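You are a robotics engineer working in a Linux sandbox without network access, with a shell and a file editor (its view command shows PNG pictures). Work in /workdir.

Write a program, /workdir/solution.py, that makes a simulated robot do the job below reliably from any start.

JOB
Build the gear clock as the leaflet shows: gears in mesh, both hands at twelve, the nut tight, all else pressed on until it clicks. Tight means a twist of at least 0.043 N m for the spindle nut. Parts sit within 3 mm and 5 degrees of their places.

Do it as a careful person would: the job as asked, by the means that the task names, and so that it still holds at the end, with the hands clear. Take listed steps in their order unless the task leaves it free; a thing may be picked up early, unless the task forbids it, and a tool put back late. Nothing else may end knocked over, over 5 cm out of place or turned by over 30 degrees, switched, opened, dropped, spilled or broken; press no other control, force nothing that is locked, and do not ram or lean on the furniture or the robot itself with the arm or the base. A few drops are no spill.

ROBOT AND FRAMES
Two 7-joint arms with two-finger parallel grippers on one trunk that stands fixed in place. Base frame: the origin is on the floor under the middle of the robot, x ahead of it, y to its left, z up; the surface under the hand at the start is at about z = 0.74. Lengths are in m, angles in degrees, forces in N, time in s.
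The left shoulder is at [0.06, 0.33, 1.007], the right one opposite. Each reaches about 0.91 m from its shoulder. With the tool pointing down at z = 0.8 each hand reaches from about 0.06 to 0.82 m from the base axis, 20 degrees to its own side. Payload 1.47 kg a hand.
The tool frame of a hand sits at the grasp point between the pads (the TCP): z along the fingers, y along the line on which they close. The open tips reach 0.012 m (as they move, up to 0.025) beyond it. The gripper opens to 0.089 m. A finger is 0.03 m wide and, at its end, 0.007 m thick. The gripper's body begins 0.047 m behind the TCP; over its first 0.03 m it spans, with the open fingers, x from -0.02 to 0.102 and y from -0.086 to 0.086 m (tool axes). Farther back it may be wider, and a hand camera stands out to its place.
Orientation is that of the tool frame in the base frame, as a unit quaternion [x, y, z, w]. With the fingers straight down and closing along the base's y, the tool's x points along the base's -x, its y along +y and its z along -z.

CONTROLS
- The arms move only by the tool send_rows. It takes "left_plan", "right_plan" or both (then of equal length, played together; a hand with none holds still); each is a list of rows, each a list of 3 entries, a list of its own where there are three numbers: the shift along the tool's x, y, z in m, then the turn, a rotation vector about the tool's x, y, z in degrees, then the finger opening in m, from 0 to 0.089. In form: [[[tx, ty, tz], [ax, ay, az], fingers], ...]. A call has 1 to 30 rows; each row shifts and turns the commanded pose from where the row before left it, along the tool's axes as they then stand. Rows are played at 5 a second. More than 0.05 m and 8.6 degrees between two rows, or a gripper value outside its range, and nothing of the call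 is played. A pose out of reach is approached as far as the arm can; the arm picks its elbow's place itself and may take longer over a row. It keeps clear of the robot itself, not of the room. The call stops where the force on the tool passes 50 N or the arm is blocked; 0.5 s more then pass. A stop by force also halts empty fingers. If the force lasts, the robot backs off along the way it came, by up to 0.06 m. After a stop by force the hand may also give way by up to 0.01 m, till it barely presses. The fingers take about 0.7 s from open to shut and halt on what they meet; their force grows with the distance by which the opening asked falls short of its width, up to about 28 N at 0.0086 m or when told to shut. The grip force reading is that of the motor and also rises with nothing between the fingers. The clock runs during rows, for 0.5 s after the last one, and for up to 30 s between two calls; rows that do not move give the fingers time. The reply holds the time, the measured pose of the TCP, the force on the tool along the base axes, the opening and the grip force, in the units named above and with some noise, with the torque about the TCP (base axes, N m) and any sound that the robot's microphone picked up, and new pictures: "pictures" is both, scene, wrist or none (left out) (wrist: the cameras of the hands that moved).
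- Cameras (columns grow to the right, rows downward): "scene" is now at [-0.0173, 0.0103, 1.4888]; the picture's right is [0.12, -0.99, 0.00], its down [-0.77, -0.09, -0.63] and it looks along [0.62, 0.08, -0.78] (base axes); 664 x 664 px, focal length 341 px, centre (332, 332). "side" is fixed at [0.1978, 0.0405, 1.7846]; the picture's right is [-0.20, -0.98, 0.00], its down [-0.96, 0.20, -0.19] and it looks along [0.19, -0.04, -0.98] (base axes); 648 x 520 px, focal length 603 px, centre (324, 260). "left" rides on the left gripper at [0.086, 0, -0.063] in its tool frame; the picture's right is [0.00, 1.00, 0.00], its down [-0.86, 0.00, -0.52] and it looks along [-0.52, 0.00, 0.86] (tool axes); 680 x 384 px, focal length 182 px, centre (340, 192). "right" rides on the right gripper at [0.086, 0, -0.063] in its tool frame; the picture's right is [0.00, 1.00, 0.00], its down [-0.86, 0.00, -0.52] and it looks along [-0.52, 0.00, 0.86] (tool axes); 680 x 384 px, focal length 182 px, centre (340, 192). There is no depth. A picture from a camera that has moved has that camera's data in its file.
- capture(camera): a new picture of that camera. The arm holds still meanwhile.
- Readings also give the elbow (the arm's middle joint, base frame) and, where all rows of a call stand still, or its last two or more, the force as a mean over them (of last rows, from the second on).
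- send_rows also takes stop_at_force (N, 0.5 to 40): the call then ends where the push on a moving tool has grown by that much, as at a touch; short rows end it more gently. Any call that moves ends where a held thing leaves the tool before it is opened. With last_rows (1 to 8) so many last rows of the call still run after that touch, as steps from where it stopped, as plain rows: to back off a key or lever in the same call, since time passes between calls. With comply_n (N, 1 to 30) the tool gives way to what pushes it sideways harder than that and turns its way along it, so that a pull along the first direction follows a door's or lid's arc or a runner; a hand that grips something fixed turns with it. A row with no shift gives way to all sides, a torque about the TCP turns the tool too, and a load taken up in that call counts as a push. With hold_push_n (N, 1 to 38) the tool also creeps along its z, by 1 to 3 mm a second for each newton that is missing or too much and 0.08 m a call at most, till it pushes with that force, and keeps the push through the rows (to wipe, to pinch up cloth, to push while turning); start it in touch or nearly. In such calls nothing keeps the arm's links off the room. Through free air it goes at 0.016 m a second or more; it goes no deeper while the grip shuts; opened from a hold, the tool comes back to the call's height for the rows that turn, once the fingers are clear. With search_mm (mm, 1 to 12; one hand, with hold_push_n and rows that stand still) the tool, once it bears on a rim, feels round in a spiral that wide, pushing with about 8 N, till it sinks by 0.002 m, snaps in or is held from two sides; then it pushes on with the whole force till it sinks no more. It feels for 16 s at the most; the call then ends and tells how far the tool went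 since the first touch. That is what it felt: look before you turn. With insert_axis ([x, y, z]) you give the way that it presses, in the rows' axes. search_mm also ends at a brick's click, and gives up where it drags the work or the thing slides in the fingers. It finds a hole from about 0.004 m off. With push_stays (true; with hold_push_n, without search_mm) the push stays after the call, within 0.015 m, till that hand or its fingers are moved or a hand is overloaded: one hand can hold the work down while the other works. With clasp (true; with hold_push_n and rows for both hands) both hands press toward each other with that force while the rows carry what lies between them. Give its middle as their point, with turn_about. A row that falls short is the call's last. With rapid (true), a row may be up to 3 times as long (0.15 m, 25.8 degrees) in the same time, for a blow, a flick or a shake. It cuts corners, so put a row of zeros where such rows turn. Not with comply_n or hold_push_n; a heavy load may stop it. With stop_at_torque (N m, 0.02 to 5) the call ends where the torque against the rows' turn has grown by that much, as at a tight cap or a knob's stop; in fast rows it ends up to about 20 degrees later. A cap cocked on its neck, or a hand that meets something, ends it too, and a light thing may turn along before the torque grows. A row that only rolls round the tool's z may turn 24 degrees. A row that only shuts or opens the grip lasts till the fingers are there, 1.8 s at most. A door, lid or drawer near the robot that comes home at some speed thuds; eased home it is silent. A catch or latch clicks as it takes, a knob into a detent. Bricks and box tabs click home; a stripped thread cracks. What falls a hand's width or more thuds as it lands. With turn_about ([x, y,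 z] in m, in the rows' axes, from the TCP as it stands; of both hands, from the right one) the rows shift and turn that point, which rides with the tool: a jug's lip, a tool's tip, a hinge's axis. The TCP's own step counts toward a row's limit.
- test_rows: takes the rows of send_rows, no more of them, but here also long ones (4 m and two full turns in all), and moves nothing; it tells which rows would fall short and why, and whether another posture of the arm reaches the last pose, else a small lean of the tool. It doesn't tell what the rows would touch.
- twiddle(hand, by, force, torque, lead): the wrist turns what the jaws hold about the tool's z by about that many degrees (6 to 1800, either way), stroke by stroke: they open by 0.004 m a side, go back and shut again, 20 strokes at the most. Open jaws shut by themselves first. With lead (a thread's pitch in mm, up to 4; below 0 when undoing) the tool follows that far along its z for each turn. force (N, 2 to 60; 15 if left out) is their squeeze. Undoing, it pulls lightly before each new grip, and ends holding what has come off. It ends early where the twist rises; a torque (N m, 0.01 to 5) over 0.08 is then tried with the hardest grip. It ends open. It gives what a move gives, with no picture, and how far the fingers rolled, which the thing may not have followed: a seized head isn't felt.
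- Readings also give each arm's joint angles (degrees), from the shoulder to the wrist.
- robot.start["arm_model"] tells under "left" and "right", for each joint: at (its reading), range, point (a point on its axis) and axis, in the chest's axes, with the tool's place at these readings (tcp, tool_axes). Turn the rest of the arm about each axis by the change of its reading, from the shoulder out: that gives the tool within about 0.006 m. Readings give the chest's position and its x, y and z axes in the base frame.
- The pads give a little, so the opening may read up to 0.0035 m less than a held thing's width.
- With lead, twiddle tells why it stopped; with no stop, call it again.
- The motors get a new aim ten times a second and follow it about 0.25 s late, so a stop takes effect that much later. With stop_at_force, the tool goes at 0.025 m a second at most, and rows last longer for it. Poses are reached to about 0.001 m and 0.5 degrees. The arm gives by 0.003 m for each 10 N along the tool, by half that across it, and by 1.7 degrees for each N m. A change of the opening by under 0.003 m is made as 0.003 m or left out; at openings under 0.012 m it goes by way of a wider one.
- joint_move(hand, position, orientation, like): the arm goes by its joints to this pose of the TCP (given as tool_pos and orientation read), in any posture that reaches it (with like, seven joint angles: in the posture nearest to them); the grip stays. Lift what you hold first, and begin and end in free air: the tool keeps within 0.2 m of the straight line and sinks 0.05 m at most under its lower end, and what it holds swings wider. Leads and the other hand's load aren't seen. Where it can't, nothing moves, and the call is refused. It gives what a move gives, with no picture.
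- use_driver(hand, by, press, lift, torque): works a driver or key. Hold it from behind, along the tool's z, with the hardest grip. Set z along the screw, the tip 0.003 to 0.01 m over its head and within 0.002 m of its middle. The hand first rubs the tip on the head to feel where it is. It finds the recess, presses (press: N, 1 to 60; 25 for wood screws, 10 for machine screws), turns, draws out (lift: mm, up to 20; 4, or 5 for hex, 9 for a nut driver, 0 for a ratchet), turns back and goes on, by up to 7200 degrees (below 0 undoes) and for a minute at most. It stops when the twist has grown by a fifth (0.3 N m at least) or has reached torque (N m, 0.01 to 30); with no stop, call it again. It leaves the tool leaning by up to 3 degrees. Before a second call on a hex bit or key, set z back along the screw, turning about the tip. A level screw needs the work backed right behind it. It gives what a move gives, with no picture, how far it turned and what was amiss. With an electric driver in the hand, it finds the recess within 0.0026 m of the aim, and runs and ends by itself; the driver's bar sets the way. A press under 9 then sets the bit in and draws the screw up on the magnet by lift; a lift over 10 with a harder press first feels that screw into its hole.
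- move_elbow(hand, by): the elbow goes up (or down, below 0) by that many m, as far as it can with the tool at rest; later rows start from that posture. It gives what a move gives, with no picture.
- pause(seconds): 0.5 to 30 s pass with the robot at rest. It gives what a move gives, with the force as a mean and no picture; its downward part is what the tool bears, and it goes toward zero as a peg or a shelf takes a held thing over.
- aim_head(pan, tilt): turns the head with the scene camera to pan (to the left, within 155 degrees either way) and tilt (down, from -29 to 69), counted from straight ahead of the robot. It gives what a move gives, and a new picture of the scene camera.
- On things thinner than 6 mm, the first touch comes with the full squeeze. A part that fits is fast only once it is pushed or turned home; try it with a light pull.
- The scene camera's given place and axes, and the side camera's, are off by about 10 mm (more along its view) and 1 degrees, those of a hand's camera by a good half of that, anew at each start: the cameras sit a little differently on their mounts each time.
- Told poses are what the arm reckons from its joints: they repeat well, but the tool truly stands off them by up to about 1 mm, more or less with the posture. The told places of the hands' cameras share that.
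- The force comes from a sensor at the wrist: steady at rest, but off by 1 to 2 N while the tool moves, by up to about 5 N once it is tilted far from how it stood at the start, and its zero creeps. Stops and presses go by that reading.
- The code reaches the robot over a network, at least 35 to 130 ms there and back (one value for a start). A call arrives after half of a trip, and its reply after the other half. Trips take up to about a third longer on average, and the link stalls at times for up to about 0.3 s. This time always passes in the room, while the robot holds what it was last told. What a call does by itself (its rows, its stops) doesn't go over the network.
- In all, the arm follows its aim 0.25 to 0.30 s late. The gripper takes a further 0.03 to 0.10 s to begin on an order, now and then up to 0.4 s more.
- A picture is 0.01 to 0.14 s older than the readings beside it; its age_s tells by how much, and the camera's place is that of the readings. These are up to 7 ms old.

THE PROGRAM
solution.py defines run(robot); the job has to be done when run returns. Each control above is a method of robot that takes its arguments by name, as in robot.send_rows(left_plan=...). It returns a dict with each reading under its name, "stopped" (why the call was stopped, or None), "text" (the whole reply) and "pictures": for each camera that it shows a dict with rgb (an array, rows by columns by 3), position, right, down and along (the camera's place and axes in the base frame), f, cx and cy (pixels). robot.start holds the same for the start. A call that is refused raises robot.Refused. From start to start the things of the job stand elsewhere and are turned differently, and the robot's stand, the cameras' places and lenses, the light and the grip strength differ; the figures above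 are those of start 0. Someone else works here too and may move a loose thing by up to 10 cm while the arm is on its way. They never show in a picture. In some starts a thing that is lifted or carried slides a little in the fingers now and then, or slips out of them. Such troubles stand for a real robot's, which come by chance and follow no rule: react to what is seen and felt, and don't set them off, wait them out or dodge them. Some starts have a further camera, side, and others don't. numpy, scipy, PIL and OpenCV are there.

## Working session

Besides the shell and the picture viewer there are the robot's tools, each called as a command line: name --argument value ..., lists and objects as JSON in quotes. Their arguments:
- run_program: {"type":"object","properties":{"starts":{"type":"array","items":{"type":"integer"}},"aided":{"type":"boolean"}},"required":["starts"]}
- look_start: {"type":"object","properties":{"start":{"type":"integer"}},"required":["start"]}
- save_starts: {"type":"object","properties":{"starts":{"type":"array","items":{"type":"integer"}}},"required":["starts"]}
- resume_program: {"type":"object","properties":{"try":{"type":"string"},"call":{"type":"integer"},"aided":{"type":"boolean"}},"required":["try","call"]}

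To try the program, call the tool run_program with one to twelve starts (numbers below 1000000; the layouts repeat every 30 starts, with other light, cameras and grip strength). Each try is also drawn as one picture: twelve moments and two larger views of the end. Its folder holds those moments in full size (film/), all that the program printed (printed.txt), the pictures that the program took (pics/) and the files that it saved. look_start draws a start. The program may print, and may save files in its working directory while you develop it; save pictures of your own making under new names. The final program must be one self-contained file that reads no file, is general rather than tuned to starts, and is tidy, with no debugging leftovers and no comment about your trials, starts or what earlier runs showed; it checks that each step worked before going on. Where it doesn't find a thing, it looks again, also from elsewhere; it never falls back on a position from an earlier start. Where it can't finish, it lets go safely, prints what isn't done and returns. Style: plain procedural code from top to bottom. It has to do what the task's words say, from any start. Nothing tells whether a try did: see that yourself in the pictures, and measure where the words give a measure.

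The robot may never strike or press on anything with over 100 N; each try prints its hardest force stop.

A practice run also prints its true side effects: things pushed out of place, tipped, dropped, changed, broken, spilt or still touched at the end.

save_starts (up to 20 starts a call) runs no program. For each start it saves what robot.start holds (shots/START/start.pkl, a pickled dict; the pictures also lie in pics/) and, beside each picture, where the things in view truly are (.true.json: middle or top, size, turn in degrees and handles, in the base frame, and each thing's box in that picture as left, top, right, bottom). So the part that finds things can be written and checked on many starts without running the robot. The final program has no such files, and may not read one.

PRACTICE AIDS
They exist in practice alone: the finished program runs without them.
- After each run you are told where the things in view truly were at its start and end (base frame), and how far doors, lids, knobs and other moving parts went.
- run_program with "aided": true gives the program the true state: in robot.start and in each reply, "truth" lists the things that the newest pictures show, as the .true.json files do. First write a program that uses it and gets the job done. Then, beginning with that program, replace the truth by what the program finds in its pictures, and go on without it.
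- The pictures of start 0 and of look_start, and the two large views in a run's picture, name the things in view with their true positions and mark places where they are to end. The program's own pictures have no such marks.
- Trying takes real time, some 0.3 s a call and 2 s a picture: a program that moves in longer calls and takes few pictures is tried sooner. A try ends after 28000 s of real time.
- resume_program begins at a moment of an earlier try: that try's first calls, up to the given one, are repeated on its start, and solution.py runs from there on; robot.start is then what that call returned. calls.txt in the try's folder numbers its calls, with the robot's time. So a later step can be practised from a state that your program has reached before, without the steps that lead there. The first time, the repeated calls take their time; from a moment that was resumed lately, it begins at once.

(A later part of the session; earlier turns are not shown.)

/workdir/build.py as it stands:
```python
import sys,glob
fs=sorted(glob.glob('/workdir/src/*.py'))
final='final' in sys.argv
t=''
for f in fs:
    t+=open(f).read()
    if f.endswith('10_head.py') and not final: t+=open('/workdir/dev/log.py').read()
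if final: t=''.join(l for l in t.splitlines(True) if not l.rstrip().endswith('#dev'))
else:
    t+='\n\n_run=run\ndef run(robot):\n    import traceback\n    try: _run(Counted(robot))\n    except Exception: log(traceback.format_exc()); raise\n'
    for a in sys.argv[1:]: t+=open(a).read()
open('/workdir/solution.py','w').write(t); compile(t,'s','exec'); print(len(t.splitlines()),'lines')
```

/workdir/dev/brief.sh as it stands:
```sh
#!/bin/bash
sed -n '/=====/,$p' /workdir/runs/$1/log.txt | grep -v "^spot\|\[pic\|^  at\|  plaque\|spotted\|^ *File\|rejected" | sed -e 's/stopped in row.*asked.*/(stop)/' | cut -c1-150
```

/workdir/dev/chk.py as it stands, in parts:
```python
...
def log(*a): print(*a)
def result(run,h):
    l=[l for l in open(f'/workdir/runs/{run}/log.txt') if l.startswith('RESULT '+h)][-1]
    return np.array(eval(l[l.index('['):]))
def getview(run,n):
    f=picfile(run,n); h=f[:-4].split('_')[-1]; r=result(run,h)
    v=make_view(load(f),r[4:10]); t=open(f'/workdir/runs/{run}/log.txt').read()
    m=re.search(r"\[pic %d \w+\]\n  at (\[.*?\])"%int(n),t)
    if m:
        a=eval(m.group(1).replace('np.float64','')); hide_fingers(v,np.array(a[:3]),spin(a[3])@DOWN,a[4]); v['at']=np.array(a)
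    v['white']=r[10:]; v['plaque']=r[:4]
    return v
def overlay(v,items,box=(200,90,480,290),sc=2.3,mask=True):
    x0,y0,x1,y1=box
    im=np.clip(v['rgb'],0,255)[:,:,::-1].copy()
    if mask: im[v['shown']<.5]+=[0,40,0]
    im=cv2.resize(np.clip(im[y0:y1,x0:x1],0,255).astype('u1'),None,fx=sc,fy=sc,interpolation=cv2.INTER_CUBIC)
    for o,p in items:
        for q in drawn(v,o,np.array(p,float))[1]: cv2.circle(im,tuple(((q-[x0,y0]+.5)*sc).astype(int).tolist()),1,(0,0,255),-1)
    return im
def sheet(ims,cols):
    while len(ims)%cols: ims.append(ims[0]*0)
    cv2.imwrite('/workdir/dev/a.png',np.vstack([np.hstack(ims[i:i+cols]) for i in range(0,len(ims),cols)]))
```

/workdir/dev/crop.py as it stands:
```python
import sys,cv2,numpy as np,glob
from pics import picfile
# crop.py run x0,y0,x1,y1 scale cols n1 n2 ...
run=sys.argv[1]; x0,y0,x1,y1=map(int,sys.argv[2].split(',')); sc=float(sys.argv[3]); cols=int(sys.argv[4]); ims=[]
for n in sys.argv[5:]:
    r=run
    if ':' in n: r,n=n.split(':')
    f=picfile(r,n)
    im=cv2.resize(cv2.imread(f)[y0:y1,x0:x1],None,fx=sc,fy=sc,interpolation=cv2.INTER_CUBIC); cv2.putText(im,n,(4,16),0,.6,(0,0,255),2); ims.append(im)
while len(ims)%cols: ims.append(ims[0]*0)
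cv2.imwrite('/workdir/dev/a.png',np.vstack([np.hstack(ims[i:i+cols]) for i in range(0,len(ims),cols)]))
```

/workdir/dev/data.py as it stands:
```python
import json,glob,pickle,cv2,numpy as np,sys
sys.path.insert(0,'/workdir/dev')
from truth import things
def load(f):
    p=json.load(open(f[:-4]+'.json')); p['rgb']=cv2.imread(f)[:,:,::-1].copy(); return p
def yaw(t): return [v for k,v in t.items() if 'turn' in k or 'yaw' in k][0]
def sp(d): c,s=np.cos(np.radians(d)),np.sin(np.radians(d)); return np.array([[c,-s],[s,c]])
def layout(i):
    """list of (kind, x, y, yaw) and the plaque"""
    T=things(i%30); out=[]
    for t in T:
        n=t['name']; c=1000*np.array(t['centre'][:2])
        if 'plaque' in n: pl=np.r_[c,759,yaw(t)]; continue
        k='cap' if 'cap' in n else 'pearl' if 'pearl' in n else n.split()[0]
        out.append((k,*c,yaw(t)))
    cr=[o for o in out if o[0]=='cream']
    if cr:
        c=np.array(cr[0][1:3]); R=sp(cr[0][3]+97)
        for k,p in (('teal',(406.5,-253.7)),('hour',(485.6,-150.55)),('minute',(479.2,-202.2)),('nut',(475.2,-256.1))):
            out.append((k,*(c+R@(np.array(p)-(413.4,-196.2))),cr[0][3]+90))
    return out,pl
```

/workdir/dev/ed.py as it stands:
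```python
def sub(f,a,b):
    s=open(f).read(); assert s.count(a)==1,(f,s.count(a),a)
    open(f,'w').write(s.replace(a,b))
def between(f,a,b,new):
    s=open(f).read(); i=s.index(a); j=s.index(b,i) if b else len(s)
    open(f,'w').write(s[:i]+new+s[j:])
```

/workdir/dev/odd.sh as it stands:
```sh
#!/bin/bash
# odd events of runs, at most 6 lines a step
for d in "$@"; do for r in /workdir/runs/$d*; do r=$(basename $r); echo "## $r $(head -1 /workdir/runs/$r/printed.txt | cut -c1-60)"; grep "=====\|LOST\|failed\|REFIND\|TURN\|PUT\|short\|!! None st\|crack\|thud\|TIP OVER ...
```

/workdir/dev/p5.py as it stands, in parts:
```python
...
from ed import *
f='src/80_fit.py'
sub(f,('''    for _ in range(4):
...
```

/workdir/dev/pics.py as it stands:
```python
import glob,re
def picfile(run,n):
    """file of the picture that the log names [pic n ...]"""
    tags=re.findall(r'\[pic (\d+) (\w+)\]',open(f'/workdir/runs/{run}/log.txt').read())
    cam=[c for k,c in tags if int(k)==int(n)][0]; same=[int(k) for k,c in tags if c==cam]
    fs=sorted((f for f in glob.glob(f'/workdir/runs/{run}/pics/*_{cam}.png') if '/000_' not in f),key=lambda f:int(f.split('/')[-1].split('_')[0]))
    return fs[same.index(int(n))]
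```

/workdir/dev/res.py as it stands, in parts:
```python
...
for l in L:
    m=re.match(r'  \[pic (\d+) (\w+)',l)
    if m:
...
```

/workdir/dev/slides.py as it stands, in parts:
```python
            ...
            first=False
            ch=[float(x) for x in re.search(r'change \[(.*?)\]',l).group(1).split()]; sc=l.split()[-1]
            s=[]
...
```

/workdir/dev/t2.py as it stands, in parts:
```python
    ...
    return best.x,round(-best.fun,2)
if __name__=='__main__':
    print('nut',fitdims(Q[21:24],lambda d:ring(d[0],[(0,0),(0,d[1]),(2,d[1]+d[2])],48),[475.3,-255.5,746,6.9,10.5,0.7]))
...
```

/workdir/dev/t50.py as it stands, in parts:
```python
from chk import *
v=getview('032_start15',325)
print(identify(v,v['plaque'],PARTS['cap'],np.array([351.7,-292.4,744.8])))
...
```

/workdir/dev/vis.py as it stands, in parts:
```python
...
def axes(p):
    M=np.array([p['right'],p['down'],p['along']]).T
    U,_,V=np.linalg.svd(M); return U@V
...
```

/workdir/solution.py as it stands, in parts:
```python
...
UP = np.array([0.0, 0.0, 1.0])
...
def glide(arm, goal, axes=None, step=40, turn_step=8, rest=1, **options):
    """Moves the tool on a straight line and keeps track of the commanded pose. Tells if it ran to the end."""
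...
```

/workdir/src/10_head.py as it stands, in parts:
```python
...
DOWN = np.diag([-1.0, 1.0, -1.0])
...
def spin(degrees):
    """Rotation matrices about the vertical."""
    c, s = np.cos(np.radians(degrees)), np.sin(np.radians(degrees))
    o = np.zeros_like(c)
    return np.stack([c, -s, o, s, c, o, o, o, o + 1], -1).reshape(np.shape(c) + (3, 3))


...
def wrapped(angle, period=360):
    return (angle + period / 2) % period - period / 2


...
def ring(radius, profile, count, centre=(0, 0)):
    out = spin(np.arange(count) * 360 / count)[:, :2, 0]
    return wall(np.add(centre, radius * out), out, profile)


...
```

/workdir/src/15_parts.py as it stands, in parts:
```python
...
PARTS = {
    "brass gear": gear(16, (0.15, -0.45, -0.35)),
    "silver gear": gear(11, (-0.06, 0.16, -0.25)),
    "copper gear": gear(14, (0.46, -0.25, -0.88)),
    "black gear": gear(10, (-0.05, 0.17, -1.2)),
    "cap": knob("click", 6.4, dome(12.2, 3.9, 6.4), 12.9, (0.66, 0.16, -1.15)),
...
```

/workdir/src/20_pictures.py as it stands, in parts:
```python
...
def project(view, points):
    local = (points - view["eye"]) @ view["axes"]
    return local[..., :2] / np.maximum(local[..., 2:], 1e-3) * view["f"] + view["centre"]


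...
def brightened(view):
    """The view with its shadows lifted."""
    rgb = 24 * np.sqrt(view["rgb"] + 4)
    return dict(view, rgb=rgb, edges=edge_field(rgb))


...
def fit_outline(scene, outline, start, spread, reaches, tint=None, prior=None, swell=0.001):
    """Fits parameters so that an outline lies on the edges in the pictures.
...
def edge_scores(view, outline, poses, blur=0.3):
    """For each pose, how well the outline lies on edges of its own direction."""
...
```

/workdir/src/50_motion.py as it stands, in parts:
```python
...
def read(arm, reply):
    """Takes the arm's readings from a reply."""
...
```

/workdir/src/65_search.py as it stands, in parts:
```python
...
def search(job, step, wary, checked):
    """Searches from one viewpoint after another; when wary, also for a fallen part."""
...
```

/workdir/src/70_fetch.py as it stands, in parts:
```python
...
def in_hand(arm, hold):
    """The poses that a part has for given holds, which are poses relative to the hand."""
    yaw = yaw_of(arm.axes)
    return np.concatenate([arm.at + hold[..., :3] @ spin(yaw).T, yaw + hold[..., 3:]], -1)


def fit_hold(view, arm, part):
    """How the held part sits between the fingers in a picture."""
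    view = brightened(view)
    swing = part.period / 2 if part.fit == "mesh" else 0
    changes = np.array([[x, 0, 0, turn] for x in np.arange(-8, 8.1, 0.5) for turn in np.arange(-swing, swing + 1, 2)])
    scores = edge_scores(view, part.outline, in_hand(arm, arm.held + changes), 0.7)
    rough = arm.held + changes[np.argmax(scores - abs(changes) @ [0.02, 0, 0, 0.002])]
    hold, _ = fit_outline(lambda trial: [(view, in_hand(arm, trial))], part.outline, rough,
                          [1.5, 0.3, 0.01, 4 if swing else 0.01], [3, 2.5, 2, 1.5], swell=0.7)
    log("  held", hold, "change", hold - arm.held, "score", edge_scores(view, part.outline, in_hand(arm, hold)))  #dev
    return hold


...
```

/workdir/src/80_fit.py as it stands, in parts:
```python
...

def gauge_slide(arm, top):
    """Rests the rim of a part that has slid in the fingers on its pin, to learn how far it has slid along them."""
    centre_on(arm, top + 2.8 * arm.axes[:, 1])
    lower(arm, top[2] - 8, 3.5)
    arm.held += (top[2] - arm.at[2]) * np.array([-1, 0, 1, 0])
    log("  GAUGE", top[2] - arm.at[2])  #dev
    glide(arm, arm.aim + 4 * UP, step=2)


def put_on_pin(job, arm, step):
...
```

```bash
cd /workdir && dev/brief.sh 033_start15 | head -24; dev/odd.sh 033; grep -c GAUGE runs/033_start15/log.txt; tail -3 runs/033_start15/log.txt
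```

```text
===== cap call 156
  survey (0, 270) left 
  felt 0.19 yaw 38.71 shift 0
  grip 12.8 [ -0.06   0.6  -27.9  -38.64] [488.73 320.29 745.1 ]
  held [ -0.55   0.59 -27.9  -38.64] change [-0.49 -0.01 -0.    0.  ] score 0.74
  sunk 4.04 foot 16.26 xy err [0.17 0.18]
  touch: foot 16.11 gap 0.0 False
   !! snap None
  pressed [-1.5  1.9  9.7] foot 14.81 True
===== cap call 192
  survey (0, 270) left 
  felt -0.34 yaw 28.16 shift 0
  grip 12.8 [ -0.32   0.6  -28.2  -28.38] [397.01 325.17 744.9 ]
  held [ -0.7    0.79 -28.2  -28.38] change [-0.38  0.19 -0.    0.  ] score 0.77
  sunk 4.28 foot 16.02 xy err [ 0.32 -0.25]
  touch: foot 16.43 gap 0.0 False
   !! snap None
  pressed [-1.3  2.1  8.4] foot 14.93 True
===== cap call 224
  survey (0, 270) left 
  felt 0.07 yaw 36.89 shift 0
  grip 12.8 [ -0.02   0.6  -27.9  -36.62] [442.68 322.53 745.  ]
  held [ -0.43   0.41 -27.9  -36.62] change [-0.41 -0.19 -0.    0.  ] score 0.6
  sunk 4.18 foot 16.12 xy err [ 0.35 -0.05]
## 033_start15 
===== pink rose call 771
   !!  in row 9 (right hand): the held thing left the tool
   go short right [ 545.11 -139.77  832.6 ] [ 469.  -281.   831.5] [ 0.23 -0.04 
LOST 0.0 [ 469.  -281.   831.5]
GRASP failed
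   go short right [ 550.31 -141.56  793.04] [ 548.3 -139.5  794.8] [-0.28  0.39 
   ... 6
1
  at [493.3, 20.1, 832.0999999999999, np.float64(-36.109197454663864), 60.5] lean -41.92
  plaque [489.11 -37.67 757.66 270.08] 106 2 166 109.4
  blade minute hand 0.59 lacks 0.23
```

```bash
cd /workdir && dev/brief.sh 033_start15 | sed -n '/===== pink/,/===== brown/p' | cut -c1-140
```

```text
===== pink rose call 771
  survey (0, -270) right 
  felt 0.67 yaw -64.03 shift 0
  grip 27.5 [  0.48   0.6  -31.84  63.91] [ 396.63 -413.82  745.56]
   !! None stopped in row 9 (right hand): the held thing left the tool; the commanded pose is now the measured one
   go short right [ 545.11 -139.77  832.6 ] [ 469.  -281.   831.5] [ 0.23 -0.04 23.37] [-7.7, 2.0, 14.6, 139.5, -1.0, 38.7, -130.4]
LOST 0.0 [ 469.  -281.   831.5]
   identify [ 431.46 -324.73  744.9     0.  ] 0.5 0 [0.5  0.34 0.13 0.1 ]
  felt 10.12 yaw -49.19 shift 0
GRASP failed
   identify [ 431.6 -324.8  744.9    0. ] 0.51 0 [0.51 0.36 0.   0.07]
  felt 0.68 yaw -109.2 shift 0
  grip 26.8 [  0.13   0.6  -31.82 109.12] [ 431.56 -324.76  745.58]
  held [ -1.82   0.39 -31.82 109.12] change [-1.95 -0.21  0.   -0.  ] score 0.32
  GAUGE 4.63
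  held [ -5.39   0.21 -27.19 109.12] change [ 1.05 -0.18  0.   -0.  ] score 0.43
   go short right [ 550.31 -141.56  793.04] [ 548.3 -139.5  794.8] [-0.28  0.39 -0.23] [-0.5, 26.2, 22.8, 115.1, -14.3, 41.5, -130.8]
  sunk -2.56 foot 8.06 xy err [0.51 0.33]
  pull 4.6
   go short right [ 549.64 -144.87  833.35] [ 550.7 -141.6  833.9] [-0.65 -0.16 -0.11] [-2.1, 21.7, 24.5, 114.5, -11.8, 45.7, -132.7]
  touch: foot 0.34 gap 0.0 False
   !! snap None
  pressed [-2.4 -0.7 14.3] foot -1.16 True
===== brown rose call 844
```

```bash
cd /workdir && sed -n '/===== pink/,/===== brown/p' runs/033_start15/log.txt | grep -v "spotted\|rejected" | tail -22 | cut -c1-130; cd dev; P=$(sed -n '/===== pink/,/===== brown/p' ../runs/033_start15/log.txt | grep -o "pic [0-9]*" | tail -3 | cut -d' ' -f2); python3 crop.py 033_start15 260,130,420,290 3.5 3 $P
```

```text
  felt 0.68 yaw -109.2 shift 0
  grip 26.8 [  0.13   0.6  -31.82 109.12] [ 431.56 -324.76  745.58]
  [pic 812 right]
  at [545.3, -140.5, 798.5, np.float64(-18.415775166869043), 26.8] lean -42.51
  plaque [489.06 -37.74 758.31 270.  ] 36 2 83 54.63
  held [ -1.82   0.39 -31.82 109.12] change [-1.95 -0.21  0.   -0.  ] score 0.32
  GAUGE 4.63
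  [pic 817 right]
  at [547.8, -138.4, 795.3, np.float64(-18.415775166869043), 26.8] lean -43.37
  plaque [488.94 -37.67 758.35 270.01] 34 3 81 53.27
  held [ -5.39   0.21 -27.19 109.12] change [ 1.05 -0.18  0.   -0.  ] score 0.43
   go short right [ 550.31 -141.56  793.04] [ 548.3 -139.5  794.8] [-0.28  0.39 -0.23] [-0.5, 26.2, 22.8, 115.1, -14.3, 41.5, -130
  sunk -2.56 foot 8.06 xy err [0.51 0.33]
  pull 4.6
   go short right [ 549.64 -144.87  833.35] [ 550.7 -141.6  833.9] [-0.65 -0.16 -0.11] [-2.1, 21.7, 24.5, 114.5, -11.8, 45.7, -132
  [pic 832 right]
  at [545.1, -139.1, 833.5, np.float64(-18.755231890747677), 59.6] lean -39.84
  plaque [489.29 -37.43 758.06 270.03] 67 4 118 87.94
  touch: foot 0.34 gap 0.0 False
   !! snap None
  pressed [-2.4 -0.7 14.3] foot -1.16 True
===== brown rose call 844
```

View /workdir/dev/a.png

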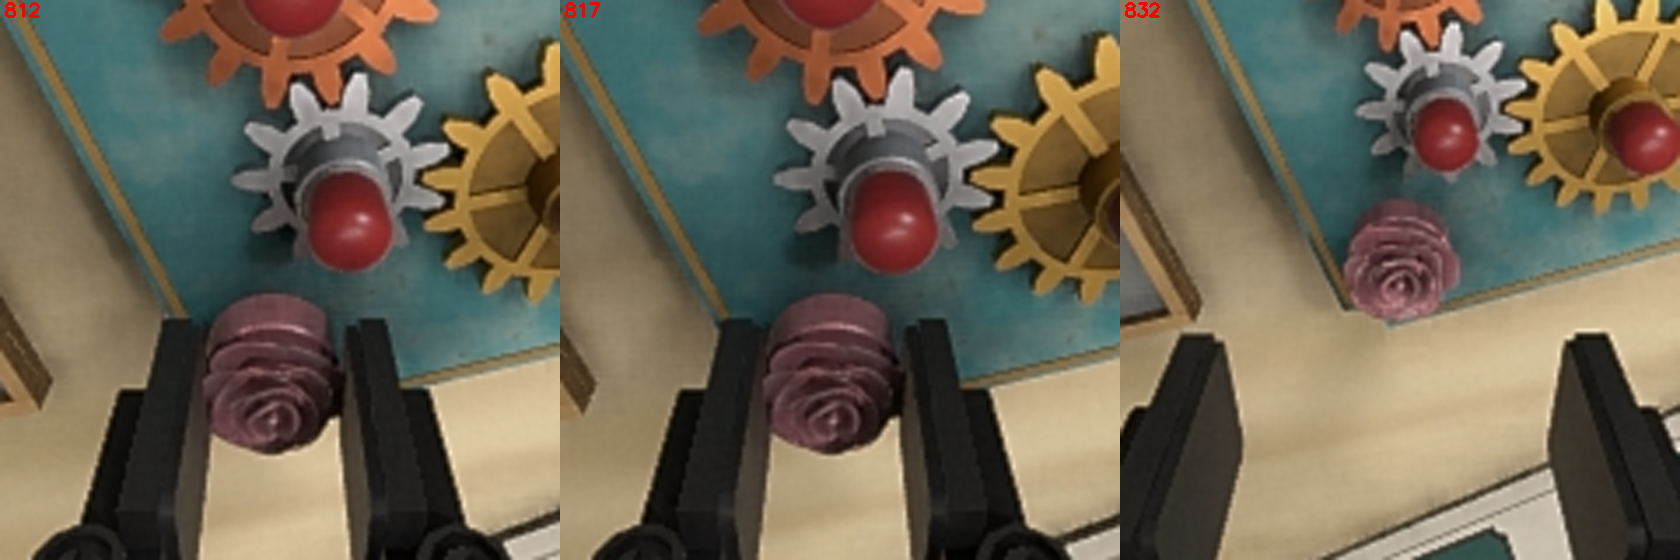

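```bash
cd /workdir && cat > dev/rosey.py <<'EOF'
import sys,re,glob; sys.path.insert(0,'/workdir/dev')
from chk import *
exec(open('/workdir/src/70_fetch.py').read())
def cases(kind,prefs):
  for p in prefs:
    for d in sorted(glob.glob('/workdir/runs/'+p+'*')):
        L=open(d+'/log.txt').read().splitlines(); step=''; cur=None
        for l in L:
            if l.startswith('====='): step=l[6:].split(' call')[0]
            m=re.match(r'  \[pic (\d+)',l)
            if m: pic=int(m.group(1))
            if l.startswith('  grip'): grip=np.array([float(x) for x in re.search(r'\[(.*?)\]',l).group(1).split()]); gap=float(l.split()[1]); n=0
            if l.startswith('  held'): cur=(pic,np.array([float(x) for x in re.search(r'\[(.*?)\]',l).group(1).split()]))
            if l.startswith('  sunk') and kind in step:
                n+=1
                if float(l.split()[1])>3:
                    e=np.array([float(x) for x in re.search(r'\[(.*?)\]',l).group(1).split()])
                    yield d.split('/')[-1],step,cur[0],grip,cur[1],cur[1][:2]-e,n,gap
if __name__=='__main__':
  kind=sys.argv[1]; R=[]
  for run,step,pic,grip,held,true,n,gap in cases(kind,['028','032']):
    if run=='032_start15': continue
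    v=getview(run,pic); a=v['at']; arm=SimpleNamespace(at=a[:3],axes=spin(a[3])@DOWN,held=grip); part=PARTS[step]
    vb=brightened(v); res=[]
    for outline,sy in ((part.outline,1.5),(ring(13.1,[(0,0),(0,7.5)],60)[np.abs(wrapped(np.arange(60)*6+grip[3]-180))<100],1.5)):
        ch=np.array([[x,y,0,0] for x in np.arange(-8,8.1,.5) for y in np.arange(-2.5,2.6,.5)])
        sc=edge_scores(vb,outline,in_hand(arm,grip+ch),.7); rough=grip+ch[np.argmax(sc-abs(ch)@[.02,.01,0,0])]
        h,_=fit_outline(lambda t:[(vb,in_hand(arm,t))],outline,rough,[1.5,sy,.01,.01],[2,1.5,1.2],swell=.7); res.append(h[:2])
    R.append(np.r_[held[:2]-true,res[0]-true,res[1]-true])
    if n>1: print(run[4:],step[:5],gap,'n',n,'true',true,'errs',R[-1])
  R=np.array(R); print(len(R),R.mean(0),R.std(0))
EOF
python3 dev/rosey.py rose
```

```text
Traceback (most recent call last):
  File "/workdir/dev/rosey.py", line 27, in <module>
    sc=edge_scores(vb,outline,in_hand(arm,grip+ch),.7); rough=grip+ch[np.argmax(sc-abs(ch)@[.02,.01,0,0])]
                              ~~~~~~~^^^^^^^^^^^^^
  File "<string>", line 62, in in_hand
NameError: name 'yaw_of' is not defined
```

```bash
cd /workdir && sed -i "s#^exec(open('/workdir/src/70_fetch.py').read())#exec(open('/workdir/src/50_motion.py').read()); exec(open('/workdir/src/70_fetch.py').read())#" dev/rosey.py && python3 dev/rosey.py rose
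```

```text
start16 pink  27.5 n 6 true [-0.9   0.85] errs [1.57 0.05 1.5  0.5  1.07 0.55]
start16 teal  27.2 n 5 true [0.82 1.21] errs [ 0.67 -0.39 -0.05 -0.24  0.1  -0.26]
start24 cream 28.8 n 11 true [ 0.39 -1.33] errs [-0.5   1.09  0.17  0.24 -0.54  0.32]
start8 pink  28.3 n 3 true [-0.85  0.09] errs [1.07 0.46 1.05 0.48 0.41 0.21]
start8 teal  28.3 n 2 true [1.98 0.7 ] errs [-0.64 -0.17 -0.79 -1.52 -0.25 -0.51]
start14 pink  27.5 n 3 true [0.02 0.87] errs [ 0.13 -0.16  0.12 -0.13 -0.3  -0.15]
start17 pink  27.5 n 3 true [-1.04  0.3 ] errs [ 1.01  0.01  1.14 -0.41  0.61 -0.34]
start17 teal  27.2 n 4 true [-0.35 -0.78] errs [ 0.79  1.02  0.76 -0.09  0.47 -0.21]
start19 brown 29.1 n 4 true [-0.19 -0.56] errs [ 0.31  0.98 -0.18 -0.22 -0.22 -0.29]
start2 cream 28.1 n 4 true [-1.51 -0.87] errs [-0.17  1.24 -0.02 -0.04 -0.23 -0.01]
start2 pink  28.1 n 3 true [-2.97 -0.43] errs [ 0.61  0.34  0.72 -0.11 -0.02 -0.3 ]
start5 cream 28.8 n 2 true [ 0.41 -0.26] errs [ 0.21  0.77 -0.19 -0.38 -0.13 -0.39]
start5 pink  27.9 n 6 true [-2.32 -0.77] errs [ 1.34  0.88  1.32  0.07  0.9  -0.01]
start5 brown 29.2 n 3 true [-0.66 -0.72] errs [ 0.02  1.11 -0.59 -0.42 -0.46 -0.64]
start6 pink  28.3 n 11 true [-1.68 -0.77] errs [ 0.48  0.3   0.65 -0.01 -0.2  -0.03]
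start9 pink  27.6 n 2 true [0.68 1.1 ] errs [-0.37 -0.31 -1.05 -0.18 -1.07 -0.14]
56 [ 0.33  0.3   0.25 -0.09  0.16 -0.09] [0.45 0.39 0.52 0.4  1.17 0.32]
```

```bash
cd /workdir && cat > /tmp/e3.py <<'EOF'
import sys; sys.path.insert(0,'/workdir/dev')
from ed import *
import os; os.chdir('/workdir/src')
between('70_fetch.py','def fit_hold(','    log("  held"','''def fit_hold(view, arm, part):
    """How the held part sits between the fingers in a picture. Only petals let it sit off their middle."""
    view = brightened(view)
    swing, sideways = part.period / 2 * (part.fit == "mesh"), 2 * part.petals
    changes = np.array([[x, y, 0, turn] for x in np.arange(-8, 8.1, 0.5) for y in np.arange(-sideways, sideways + 0.1, 0.5)
                        for turn in np.arange(-swing, swing + 1, 2)])
    scores = edge_scores(view, part.outline, in_hand(arm, arm.held + changes), 0.7)
    rough = arm.held + changes[np.argmax(scores - abs(changes) @ [0.02, 0.01, 0, 0.002])]
    hold, _ = fit_outline(lambda trial: [(view, in_hand(arm, trial))], part.outline, rough,
                          [1.5, 0.3 + sideways / 2, 0.01, 0.01 + swing / 4], [3, 2.5, 2, 1.5], swell=0.7)
''')
sub('80_fit.py','def gauge_slide(arm, top):','def gauge_slide(arm, part, top):')
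sub('80_fit.py','gauge_slide(arm, top)\n','gauge_slide(arm, step.part, top)\n')
sub('80_fit.py','top + 2.8 * arm.axes[:, 1]','top + part.width / 4 * arm.axes[:, 1]')
sub('80_fit.py','''  #dev
    glide(arm, arm.aim + 4 * UP, step=2)
''','''  #dev
    glide(arm, arm.aim + 6 * UP, step=2)
''')
EOF
python3 /tmp/e3.py && python3 build.py dev/x_tort.py && tail -25 solution.py | head -30
```

```text
1619 lines
def run(robot):
    import traceback
    try: _run(Counted(robot))
    except Exception: log(traceback.format_exc()); raise
def body(job):
    rng=np.random.default_rng(int(job.plaque[0])+SEED); carry=globals()['carry_over_pin']; dropped=set()
    def clumsy(job,arm,step):
        key=id(step)
        if key in dropped or not WHICH(step): return carry(job,arm,step)
        dropped.add(key); goal=with_height(arm.aim+(seat_of(job,step)-arm.aim)*rng.uniform(.1,1),job.plaque[2]+TRAVEL)
        way=unit(goal-arm.aim); yaw=yaw_of(arm.aim_axes); go(arm,goal-20*way,easy_yaw(arm,goal)); yaw=yaw_of(arm.aim_axes)
        glide(arm,arm.aim,facing(yaw)@turned([0,rng.uniform(-TILT,TILT),0]))
        plan=[[(arm.aim_axes.T@way*.018).tolist(),[0,0,0],0 if i<1 else step.part.width/1000+.02] for i in range(4)]
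        read(arm,arm.robot.send_rows(**{arm.name+'_plan':plan})); arm.aim,arm.aim_axes=arm.at,arm.axes
        log('TEST DROP',step.name,arm.at); arm.lost_at=arm.at; go(arm,arm.aim,yaw); set_fingers(arm,0)
        return False
    globals()['carry_over_pin']=clumsy
    build(job)
SEED=0; TILT=15
WHICH=lambda step: True
_build=build
def _b(job):
    global build
    build=_build; body(job)
build=_b
```

run_program --starts '[20,21,22,23,25]'

```text
start 20: the program ran to its end; ended at 230 s after 143 calls; force stops 0; side effects: none; picture: runs/034_start20/film.png
truly, at the start (base frame, m): clock plaque middle [0.542, -0.084, 0.764], turned -162.0 degrees; brass gear middle [0.455, 0.133, 0.752], turned 19.0 degrees; silver gear middle [0.457, 0.213, 0.752], turned -16.0 degrees; copper gear middle [0.539, 0.211, 0.752], turned 5.0 degrees; black gear middle [0.537, 0.129, 0.752], turned -23.0 degrees; red axle cap middle [0.445, 0.284, 0.752], turned -93.0 degrees; red axle cap middle [0.49, 0.281, 0.752], turned -93.0 degrees; red axle cap middle [0.536, 0.279, 0.752], turned -93.0 degrees; red axle cap middle [0.582, 0.277, 0.752], turned -93.0 degrees; hour pearl middle [0.452, -0.295, 0.753], turned -90.0 degrees; hour pearl middle [0.452, -0.347, 0.753], turned -90.0 degrees; hour pearl middle [0.452, -0.399, 0.753], turned -90.0 degrees; hour pearl middle [0.452, -0.451, 0.753], turned -90.0 degrees; cream rose stud middle [0.506, -0.349, 0.756], turned -90.0 degrees; pink rose stud middle [0.506, -0.465, 0.756], turned -90.0 degrees; brown rose stud middle [0.506, -0.291, 0.756], turned -90.0 degrees
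truly, at the end (base frame, m): clock plaque middle [0.542, -0.084, 0.764], turned -162.0 degrees; brass gear middle [0.503, -0.056, 0.777], turned 21.0 degrees; silver gear middle [0.457, 0.213, 0.752], turned -16.0 degrees; copper gear middle [0.539, 0.211, 0.752], turned 5.0 degrees; black gear middle [0.537, 0.129, 0.752], turned -23.0 degrees; red axle cap middle [0.445, 0.284, 0.752], turned -93.0 degrees; red axle cap middle [0.49, 0.281, 0.752], turned -93.0 degrees; red axle cap middle [0.536, 0.279, 0.752], turned -93.0 degrees; red axle cap middle [0.582, 0.277, 0.752], turned -93.0 degrees; hour pearl middle [0.452, -0.295, 0.753], turned -90.0 degrees; hour pearl middle [0.452, -0.347, 0.753], turned -90.0 degrees; hour pearl middle [0.452, -0.399, 0.753], turned -90.0 degrees; hour pearl middle [0.452, -0.451, 0.753], turned -90.0 degrees; cream rose stud middle [0.506, -0.349, 0.756], turned -90.0 degrees; pink rose stud middle [0.506, -0.465, 0.756], turned -90.0 degrees; brown rose stud middle [0.506, -0.291, 0.756], turned -90.0 degrees
Not done: brass gear, silver gear, copper gear, black gear, cap, cap, cap, cap, pearl, pearl, pearl, pearl, hour hand, minute hand, nut, cream rose, pink rose, brown rose, teal rose

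start 21: the program ran to its end; ended at 251 s after 152 calls; force stops 0; side effects: none; picture: runs/034_start21/film.png
truly, at the start (base frame, m): clock plaque middle [0.535, 0.021, 0.764], turned 164.0 degrees; brass gear middle [0.444, 0.237, 0.752], turned 14.0 degrees; silver gear middle [0.453, 0.317, 0.752], turned -21.0 degrees; copper gear middle [0.535, 0.308, 0.752], turned 0.0 degrees; black gear middle [0.526, 0.227, 0.752], turned -28.0 degrees; red axle cap middle [0.446, 0.389, 0.752], turned -98.0 degrees; red axle cap middle [0.492, 0.383, 0.752], turned -98.0 degrees; red axle cap middle [0.537, 0.377, 0.752], turned -98.0 degrees; red axle cap middle [0.583, 0.37, 0.752], turned -98.0 degrees; hour pearl middle [0.452, -0.195, 0.753], turned -90.0 degrees; hour pearl middle [0.452, -0.247, 0.753], turned -90.0 degrees; hour pearl middle [0.452, -0.299, 0.753], turned -90.0 degrees; hour pearl middle [0.452, -0.351, 0.753], turned -90.0 degrees; cream rose stud middle [0.506, -0.249, 0.756], turned -90.0 degrees; pink rose stud middle [0.506, -0.365, 0.756], turned -90.0 degrees; brown rose stud middle [0.506, -0.191, 0.756], turned -90.0 degrees
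truly, at the end (base frame, m): clock plaque middle [0.535, 0.021, 0.764], turned 164.0 degrees; brass gear middle [0.49, 0.015, 0.776], turned -24.0 degrees; silver gear middle [0.453, 0.317, 0.752], turned -21.0 degrees; copper gear middle [0.535, 0.308, 0.752], turned 0.0 degrees; black gear middle [0.526, 0.227, 0.752], turned -28.0 degrees; red axle cap middle [0.446, 0.389, 0.752], turned -98.0 degrees; red axle cap middle [0.492, 0.383, 0.752], turned -98.0 degrees; red axle cap middle [0.537, 0.377, 0.752], turned -98.0 degrees; red axle cap middle [0.583, 0.37, 0.752], turned -98.0 degrees; hour pearl middle [0.452, -0.195, 0.753], turned -90.0 degrees; hour pearl middle [0.452, -0.247, 0.753], turned -90.0 degrees; hour pearl middle [0.452, -0.299, 0.753], turned -90.0 degrees; hour pearl middle [0.452, -0.351, 0.753], turned -90.0 degrees; cream rose stud middle [0.506, -0.249, 0.756], turned -90.0 degrees; pink rose stud middle [0.506, -0.365, 0.756], turned -90.0 degrees; brown rose stud middle [0.506, -0.191, 0.756], turned -90.0 degrees
Not done: brass gear, silver gear, copper gear, black gear, cap, cap, cap, cap, pearl, pearl, pearl, pearl, hour hand, minute hand, nut, cream rose, pink rose, brown rose, teal rose

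start 22: the program ran to its end; ended at 225 s after 140 calls; force stops 0; side effects: none; picture: runs/034_start22/film.png
truly, at the start (base frame, m): clock plaque middle [0.536, 0.068, 0.764], turned -166.0 degrees; brass gear middle [0.454, 0.29, 0.752], turned 15.0 degrees; silver gear middle [0.462, 0.369, 0.752], turned -20.0 degrees; copper gear middle [0.544, 0.361, 0.752], turned 1.0 degrees; black gear middle [0.536, 0.28, 0.752], turned -27.0 degrees; red axle cap middle [0.455, 0.441, 0.752], turned -97.0 degrees; red axle cap middle [0.501, 0.435, 0.752], turned -97.0 degrees; red axle cap middle [0.546, 0.429, 0.752], turned -97.0 degrees; red axle cap middle [0.592, 0.424, 0.752], turned -97.0 degrees; hour pearl middle [0.452, -0.145, 0.753], turned -90.0 degrees; hour pearl middle [0.452, -0.197, 0.753], turned -90.0 degrees; hour pearl middle [0.452, -0.249, 0.753], turned -90.0 degrees; hour pearl middle [0.452, -0.301, 0.753], turned -90.0 degrees; cream rose stud middle [0.506, -0.199, 0.756], turned -90.0 degrees; pink rose stud middle [0.506, -0.315, 0.756], turned -90.0 degrees; brown rose stud middle [0.506, -0.141, 0.756], turned -90.0 degrees
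truly, at the end (base frame, m): clock plaque middle [0.536, 0.068, 0.764], turned -166.0 degrees; brass gear middle [0.522, 0.017, 0.777], turned -21.0 degrees; silver gear middle [0.462, 0.369, 0.752], turned -20.0 degrees; copper gear middle [0.544, 0.361, 0.752], turned 1.0 degrees; black gear middle [0.536, 0.28, 0.752], turned -27.0 degrees; red axle cap middle [0.455, 0.441, 0.752], turned -97.0 degrees; red axle cap middle [0.501, 0.435, 0.752], turned -97.0 degrees; red axle cap middle [0.546, 0.429, 0.752], turned -97.0 degrees; red axle cap middle [0.592, 0.424, 0.752], turned -97.0 degrees; hour pearl middle [0.452, -0.145, 0.753], turned -90.0 degrees; hour pearl middle [0.452, -0.197, 0.753], turned -90.0 degrees; hour pearl middle [0.452, -0.249, 0.753], turned -90.0 degrees; hour pearl middle [0.452, -0.301, 0.753], turned -90.0 degrees; cream rose stud middle [0.506, -0.199, 0.756], turned -90.0 degrees; pink rose stud middle [0.506, -0.315, 0.756], turned -90.0 degrees; brown rose stud middle [0.506, -0.141, 0.756], turned -90.0 degrees
Not done: brass gear, silver gear, copper gear, black gear, cap, cap, cap, cap, pearl, pearl, pearl, pearl, hour hand, minute hand, nut, cream rose, pink rose, brown rose, teal rose

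start 23: the program ran to its end; ended at 505 s after 321 calls; force stops 0; side effects: none; picture: runs/034_start23/film.png
truly, at the start (base frame, m): clock plaque middle [0.488, -0.096, 0.764], turned -82.0 degrees; brass gear middle [0.369, 0.122, 0.752], turned 25.0 degrees; silver gear middle [0.363, 0.202, 0.752], turned -10.0 degrees; copper gear middle [0.444, 0.208, 0.752], turned 11.0 degrees; black gear middle [0.451, 0.127, 0.752], turned -17.0 degrees; red axle cap middle [0.342, 0.271, 0.752], turned -87.0 degrees; red axle cap middle [0.388, 0.273, 0.752], turned -87.0 degrees; red axle cap middle [0.434, 0.276, 0.752], turned -87.0 degrees; red axle cap middle [0.48, 0.279, 0.752], turned -87.0 degrees; hour pearl middle [0.349, -0.299, 0.753], turned -88.0 degrees; hour pearl middle [0.35, -0.351, 0.753], turned -88.0 degrees; hour pearl middle [0.351, -0.403, 0.753], turned -88.0 degrees; hour pearl middle [0.353, -0.455, 0.753], turned -88.0 degrees; cream rose stud middle [0.404, -0.351, 0.756], turned -88.0 degrees; pink rose stud middle [0.407, -0.467, 0.756], turned -88.0 degrees; brown rose stud middle [0.402, -0.293, 0.756], turned -88.0 degrees
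truly, at the end (base frame, m): clock plaque middle [0.488, -0.096, 0.764], turned -82.0 degrees; brass gear middle [0.532, -0.133, 0.766], turned 8.0 degrees; silver gear middle [0.523, -0.173, 0.766], turned 61.0 degrees; copper gear middle [0.484, -0.152, 0.776], turned -57.0 degrees; black gear middle [0.452, 0.129, 0.752], turned -16.0 degrees; red axle cap middle [0.342, 0.271, 0.752], turned -87.0 degrees; red axle cap middle [0.388, 0.273, 0.752], turned -87.0 degrees; red axle cap middle [0.434, 0.276, 0.752], turned -87.0 degrees; red axle cap middle [0.48, 0.279, 0.752], turned -87.0 degrees; hour pearl middle [0.349, -0.299, 0.753], turned -88.0 degrees; hour pearl middle [0.35, -0.351, 0.753], turned -88.0 degrees; hour pearl middle [0.351, -0.403, 0.753], turned -88.0 degrees; hour pearl middle [0.353, -0.455, 0.753], turned -88.0 degrees; cream rose stud middle [0.404, -0.351, 0.756], turned -88.0 degrees; pink rose stud middle [0.407, -0.467, 0.756], turned -88.0 degrees; brown rose stud middle [0.402, -0.293, 0.756], turned -88.0 degrees
Not done: copper gear, black gear, cap, cap, cap, cap, pearl, pearl, pearl, pearl, hour hand, minute hand, nut, cream rose, pink rose, brown rose, teal rose

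start 25: the program ran to its end; ended at 231 s after 149 calls; force stops 0; side effects: none; picture: runs/034_start25/film.png
truly, at the start (base frame, m): clock plaque middle [0.489, -0.09, 0.764], turned -85.0 degrees; brass gear middle [0.418, 0.127, 0.752], turned 22.0 degrees; silver gear middle [0.416, 0.207, 0.752], turned -13.0 degrees; copper gear middle [0.498, 0.209, 0.752], turned 8.0 degrees; black gear middle [0.5, 0.127, 0.752], turned -20.0 degrees; red axle cap middle [0.4, 0.277, 0.752], turned -90.0 degrees; red axle cap middle [0.446, 0.277, 0.752], turned -90.0 degrees; red axle cap middle [0.492, 0.277, 0.752], turned -90.0 degrees; red axle cap middle [0.538, 0.277, 0.752], turned -90.0 degrees; hour pearl middle [0.402, -0.295, 0.753], turned -90.0 degrees; hour pearl middle [0.402, -0.347, 0.753], turned -90.0 degrees; hour pearl middle [0.402, -0.399, 0.753], turned -90.0 degrees; hour pearl middle [0.402, -0.451, 0.753], turned -90.0 degrees; cream rose stud middle [0.456, -0.349, 0.756], turned -90.0 degrees; pink rose stud middle [0.456, -0.465, 0.756], turned -90.0 degrees; brown rose stud middle [0.456, -0.291, 0.756], turned -90.0 degrees
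truly, at the end (base frame, m): clock plaque middle [0.489, -0.09, 0.764], turned -85.0 degrees; brass gear middle [0.462, 0.047, 0.758], turned 21.0 degrees; silver gear middle [0.416, 0.207, 0.752], turned -13.0 degrees; copper gear middle [0.498, 0.209, 0.752], turned 8.0 degrees; black gear middle [0.5, 0.127, 0.752], turned -20.0 degrees; red axle cap middle [0.4, 0.277, 0.752], turned -90.0 degrees; red axle cap middle [0.446, 0.277, 0.752], turned -90.0 degrees; red axle cap middle [0.492, 0.277, 0.752], turned -90.0 degrees; red axle cap middle [0.538, 0.277, 0.752], turned -90.0 degrees; hour pearl middle [0.402, -0.295, 0.753], turned -90.0 degrees; hour pearl middle [0.402, -0.347, 0.753], turned -90.0 degrees; hour pearl middle [0.402, -0.399, 0.753], turned -90.0 degrees; hour pearl middle [0.402, -0.451, 0.753], turned -90.0 degrees; cream rose stud middle [0.456, -0.349, 0.756], turned -90.0 degrees; pink rose stud middle [0.456, -0.465, 0.756], turned -90.0 degrees; brown rose stud middle [0.456, -0.291, 0.756], turned -90.0 degrees
Not done: brass gear, silver gear, copper gear, black gear, cap, cap, cap, cap, pearl, pearl, pearl, pearl, hour hand, minute hand, nut, cream rose, pink rose, brown rose, teal rose
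```

```bash
cd /workdir && for r in 20 21 22 23 25; do echo "## $r"; sed -n '/=====/,$p' runs/034_start$r/log.txt | grep -v "^spot\|^  at\|  plaque\|survey" | tail -n +5 | awk '/TEST DROP/{n=0} {if(n++<9)print}' | cut -c1-100 | tail -9; done; echo; for f in runs/0[12]*/log.txt runs/03[0-3]*/log.txt; do awk -v f=$f '/=====/{s=$2" "$3} /left the tool/{print f,s}' $f; done | awk '{print $2,$3}' | sort | uniq -c
```

```text
## 20
TEST DROP brass gear [ 508.9 -120.   832.5]
LOST 0.0 [ 508.9 -120.   832.5]
  [pic 62 left]
  [pic 66 left]
  [pic 69 left]
  [pic 72 right]
  [pic 74 right]
   spotted [505.76 -55.53 757.98  -8.6 ] 0.14 0
  [pic 77 right]
## 21
TEST DROP brass gear [493.  -50.9 832.9]
LOST 0.0 [493.  -50.9 832.9]
  [pic 62 left]
  [pic 66 left]
   spotted [517.19   7.33 758.18  -7.24] 0.11 0
  [pic 70 left]
   identify none [512.22  11.06 763.18  10.21] -0.14
  [pic 73 left]
  [pic 76 right]
## 22
TEST DROP brass gear [512.7 -24.2 833.1]
LOST 0.0 [512.7 -24.2 833.1]
  [pic 62 left]
  [pic 66 left]
  [pic 69 left]
  [pic 72 right]
  [pic 75 left]
  [pic 77 left]
  [pic 79 left]
## 23
TEST DROP copper gear [461.1  55.3 832.7]
LOST 0.0 [461.1  55.3 832.7]
  [pic 176 right]
   spotted [458.52 101.65 745.47   5.56] 0.25 0
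  [pic 180 right]
   identify [455.82 101.74 750.47 -13.64] 0.2 0 [0.2]
  felt 13.43 yaw -7.51 shift 0
GRASP failed
  [pic 188 right]
## 25
TEST DROP brass gear [481.6 -14.5 833.3]
LOST 0.0 [481.6 -14.5 833.3]
  [pic 63 right]
   spotted [463.52  51.17 745.2   -3.21] 0.07 0
  [pic 67 right]
   identify none [462.91  44.06 745.2    0.09] 0.15
  [pic 71 right]
  [pic 75 left]
  [pic 78 right]

      3  
      7 cap call
      1 copper gear
      2 minute hand
      1 nut call
      3 pearl call
      1 pink rose
      1 silver gear
```

```bash
cd /workdir/dev && cat > t51.py <<'EOF'
from chk import *
ims=[]
for run,n,p in (('034_start20',77,(503,-56,777)),('034_start21',70,(490,15,776)),('034_start22',66,(522,17,777)),('034_start23',180,(456,101,755)),('034_start23',None,(484,-152,776)),('034_start25',67,(462,47,758))):
    if n is None:
        t=open(f'/workdir/runs/{run}/log.txt').read(); n=int(re.findall(r'pic (\d+)',t[:t.rindex('LOST')+200] if False else t)[-22])
    v=getview(run,n); c=project(v,np.array(p,float)).astype(int); x=int(np.clip(c[0],90,590)); y=int(np.clip(c[1],75,309))
    ims.append(overlay(v,[],(x-90,y-75,x+90,y+75),3,False))
sheet(ims,3)
EOF
python3 t51.py; sed -n '/TEST DROP copper/,$p' ../runs/034_start23/log.txt | grep -v "^spot\|^  at\|  plaque\|survey\|pic" | cut -c1-100 | head -30
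```

```text
TEST DROP copper gear [461.1  55.3 832.7]
LOST 0.0 [461.1  55.3 832.7]
   spotted [458.52 101.65 745.47   5.56] 0.25 0
   identify [455.82 101.74 750.47 -13.64] 0.2 0 [0.2]
  felt 13.43 yaw -7.51 shift 0
GRASP failed
   identify [455.32 101.55 750.47 -13.55] 0.21 0 [0.21]
  felt 10.63 yaw -78.49 shift 0
GRASP failed
   identify [455.38 101.45 745.47 -13.24] 0.2 0 [0.2]
  felt 13.13 yaw 27.5 shift 0
GRASP failed
  elbow right moved [ 0.  -0.1  0. ] lean -92.98 -50.15 [12.7, 38.6, 42.8, 97.1, -30.5, 56.5, -140.8
   identify [455.34 100.98 750.47 -12.77] 0.21 0 [0.21]
  felt 13.03 yaw -27.53 shift 0
  grip 0.0 [ -0.21   0.6  -43.33  14.78] [455.34 100.98 745.47]
GRASP failed
   identify [456.74  98.7  750.47  10.66] 0.55 0 [0.55]
  felt 3.13 yaw -77.78 shift 0
  grip 14.7 [  0.38   0.6  -33.63  88.57] [456.74  98.7  745.47]
PUT DOWN [460.77 -69.4  760.47] -77.78
   identify [461.35 -69.44 760.47  -9.41] 0.65 0 [0.65]
  felt 0.33 yaw 2.99 shift 0
  grip 15.7 [ -0.5    0.6  -31.5  -12.16] [461.32 -69.42 760.8 ]
   !! None stopped in row 8 (right hand): the held thing left the tool; the commanded pose is now th
LOST 0.0 [ 485.2 -173.9  833. ]
```

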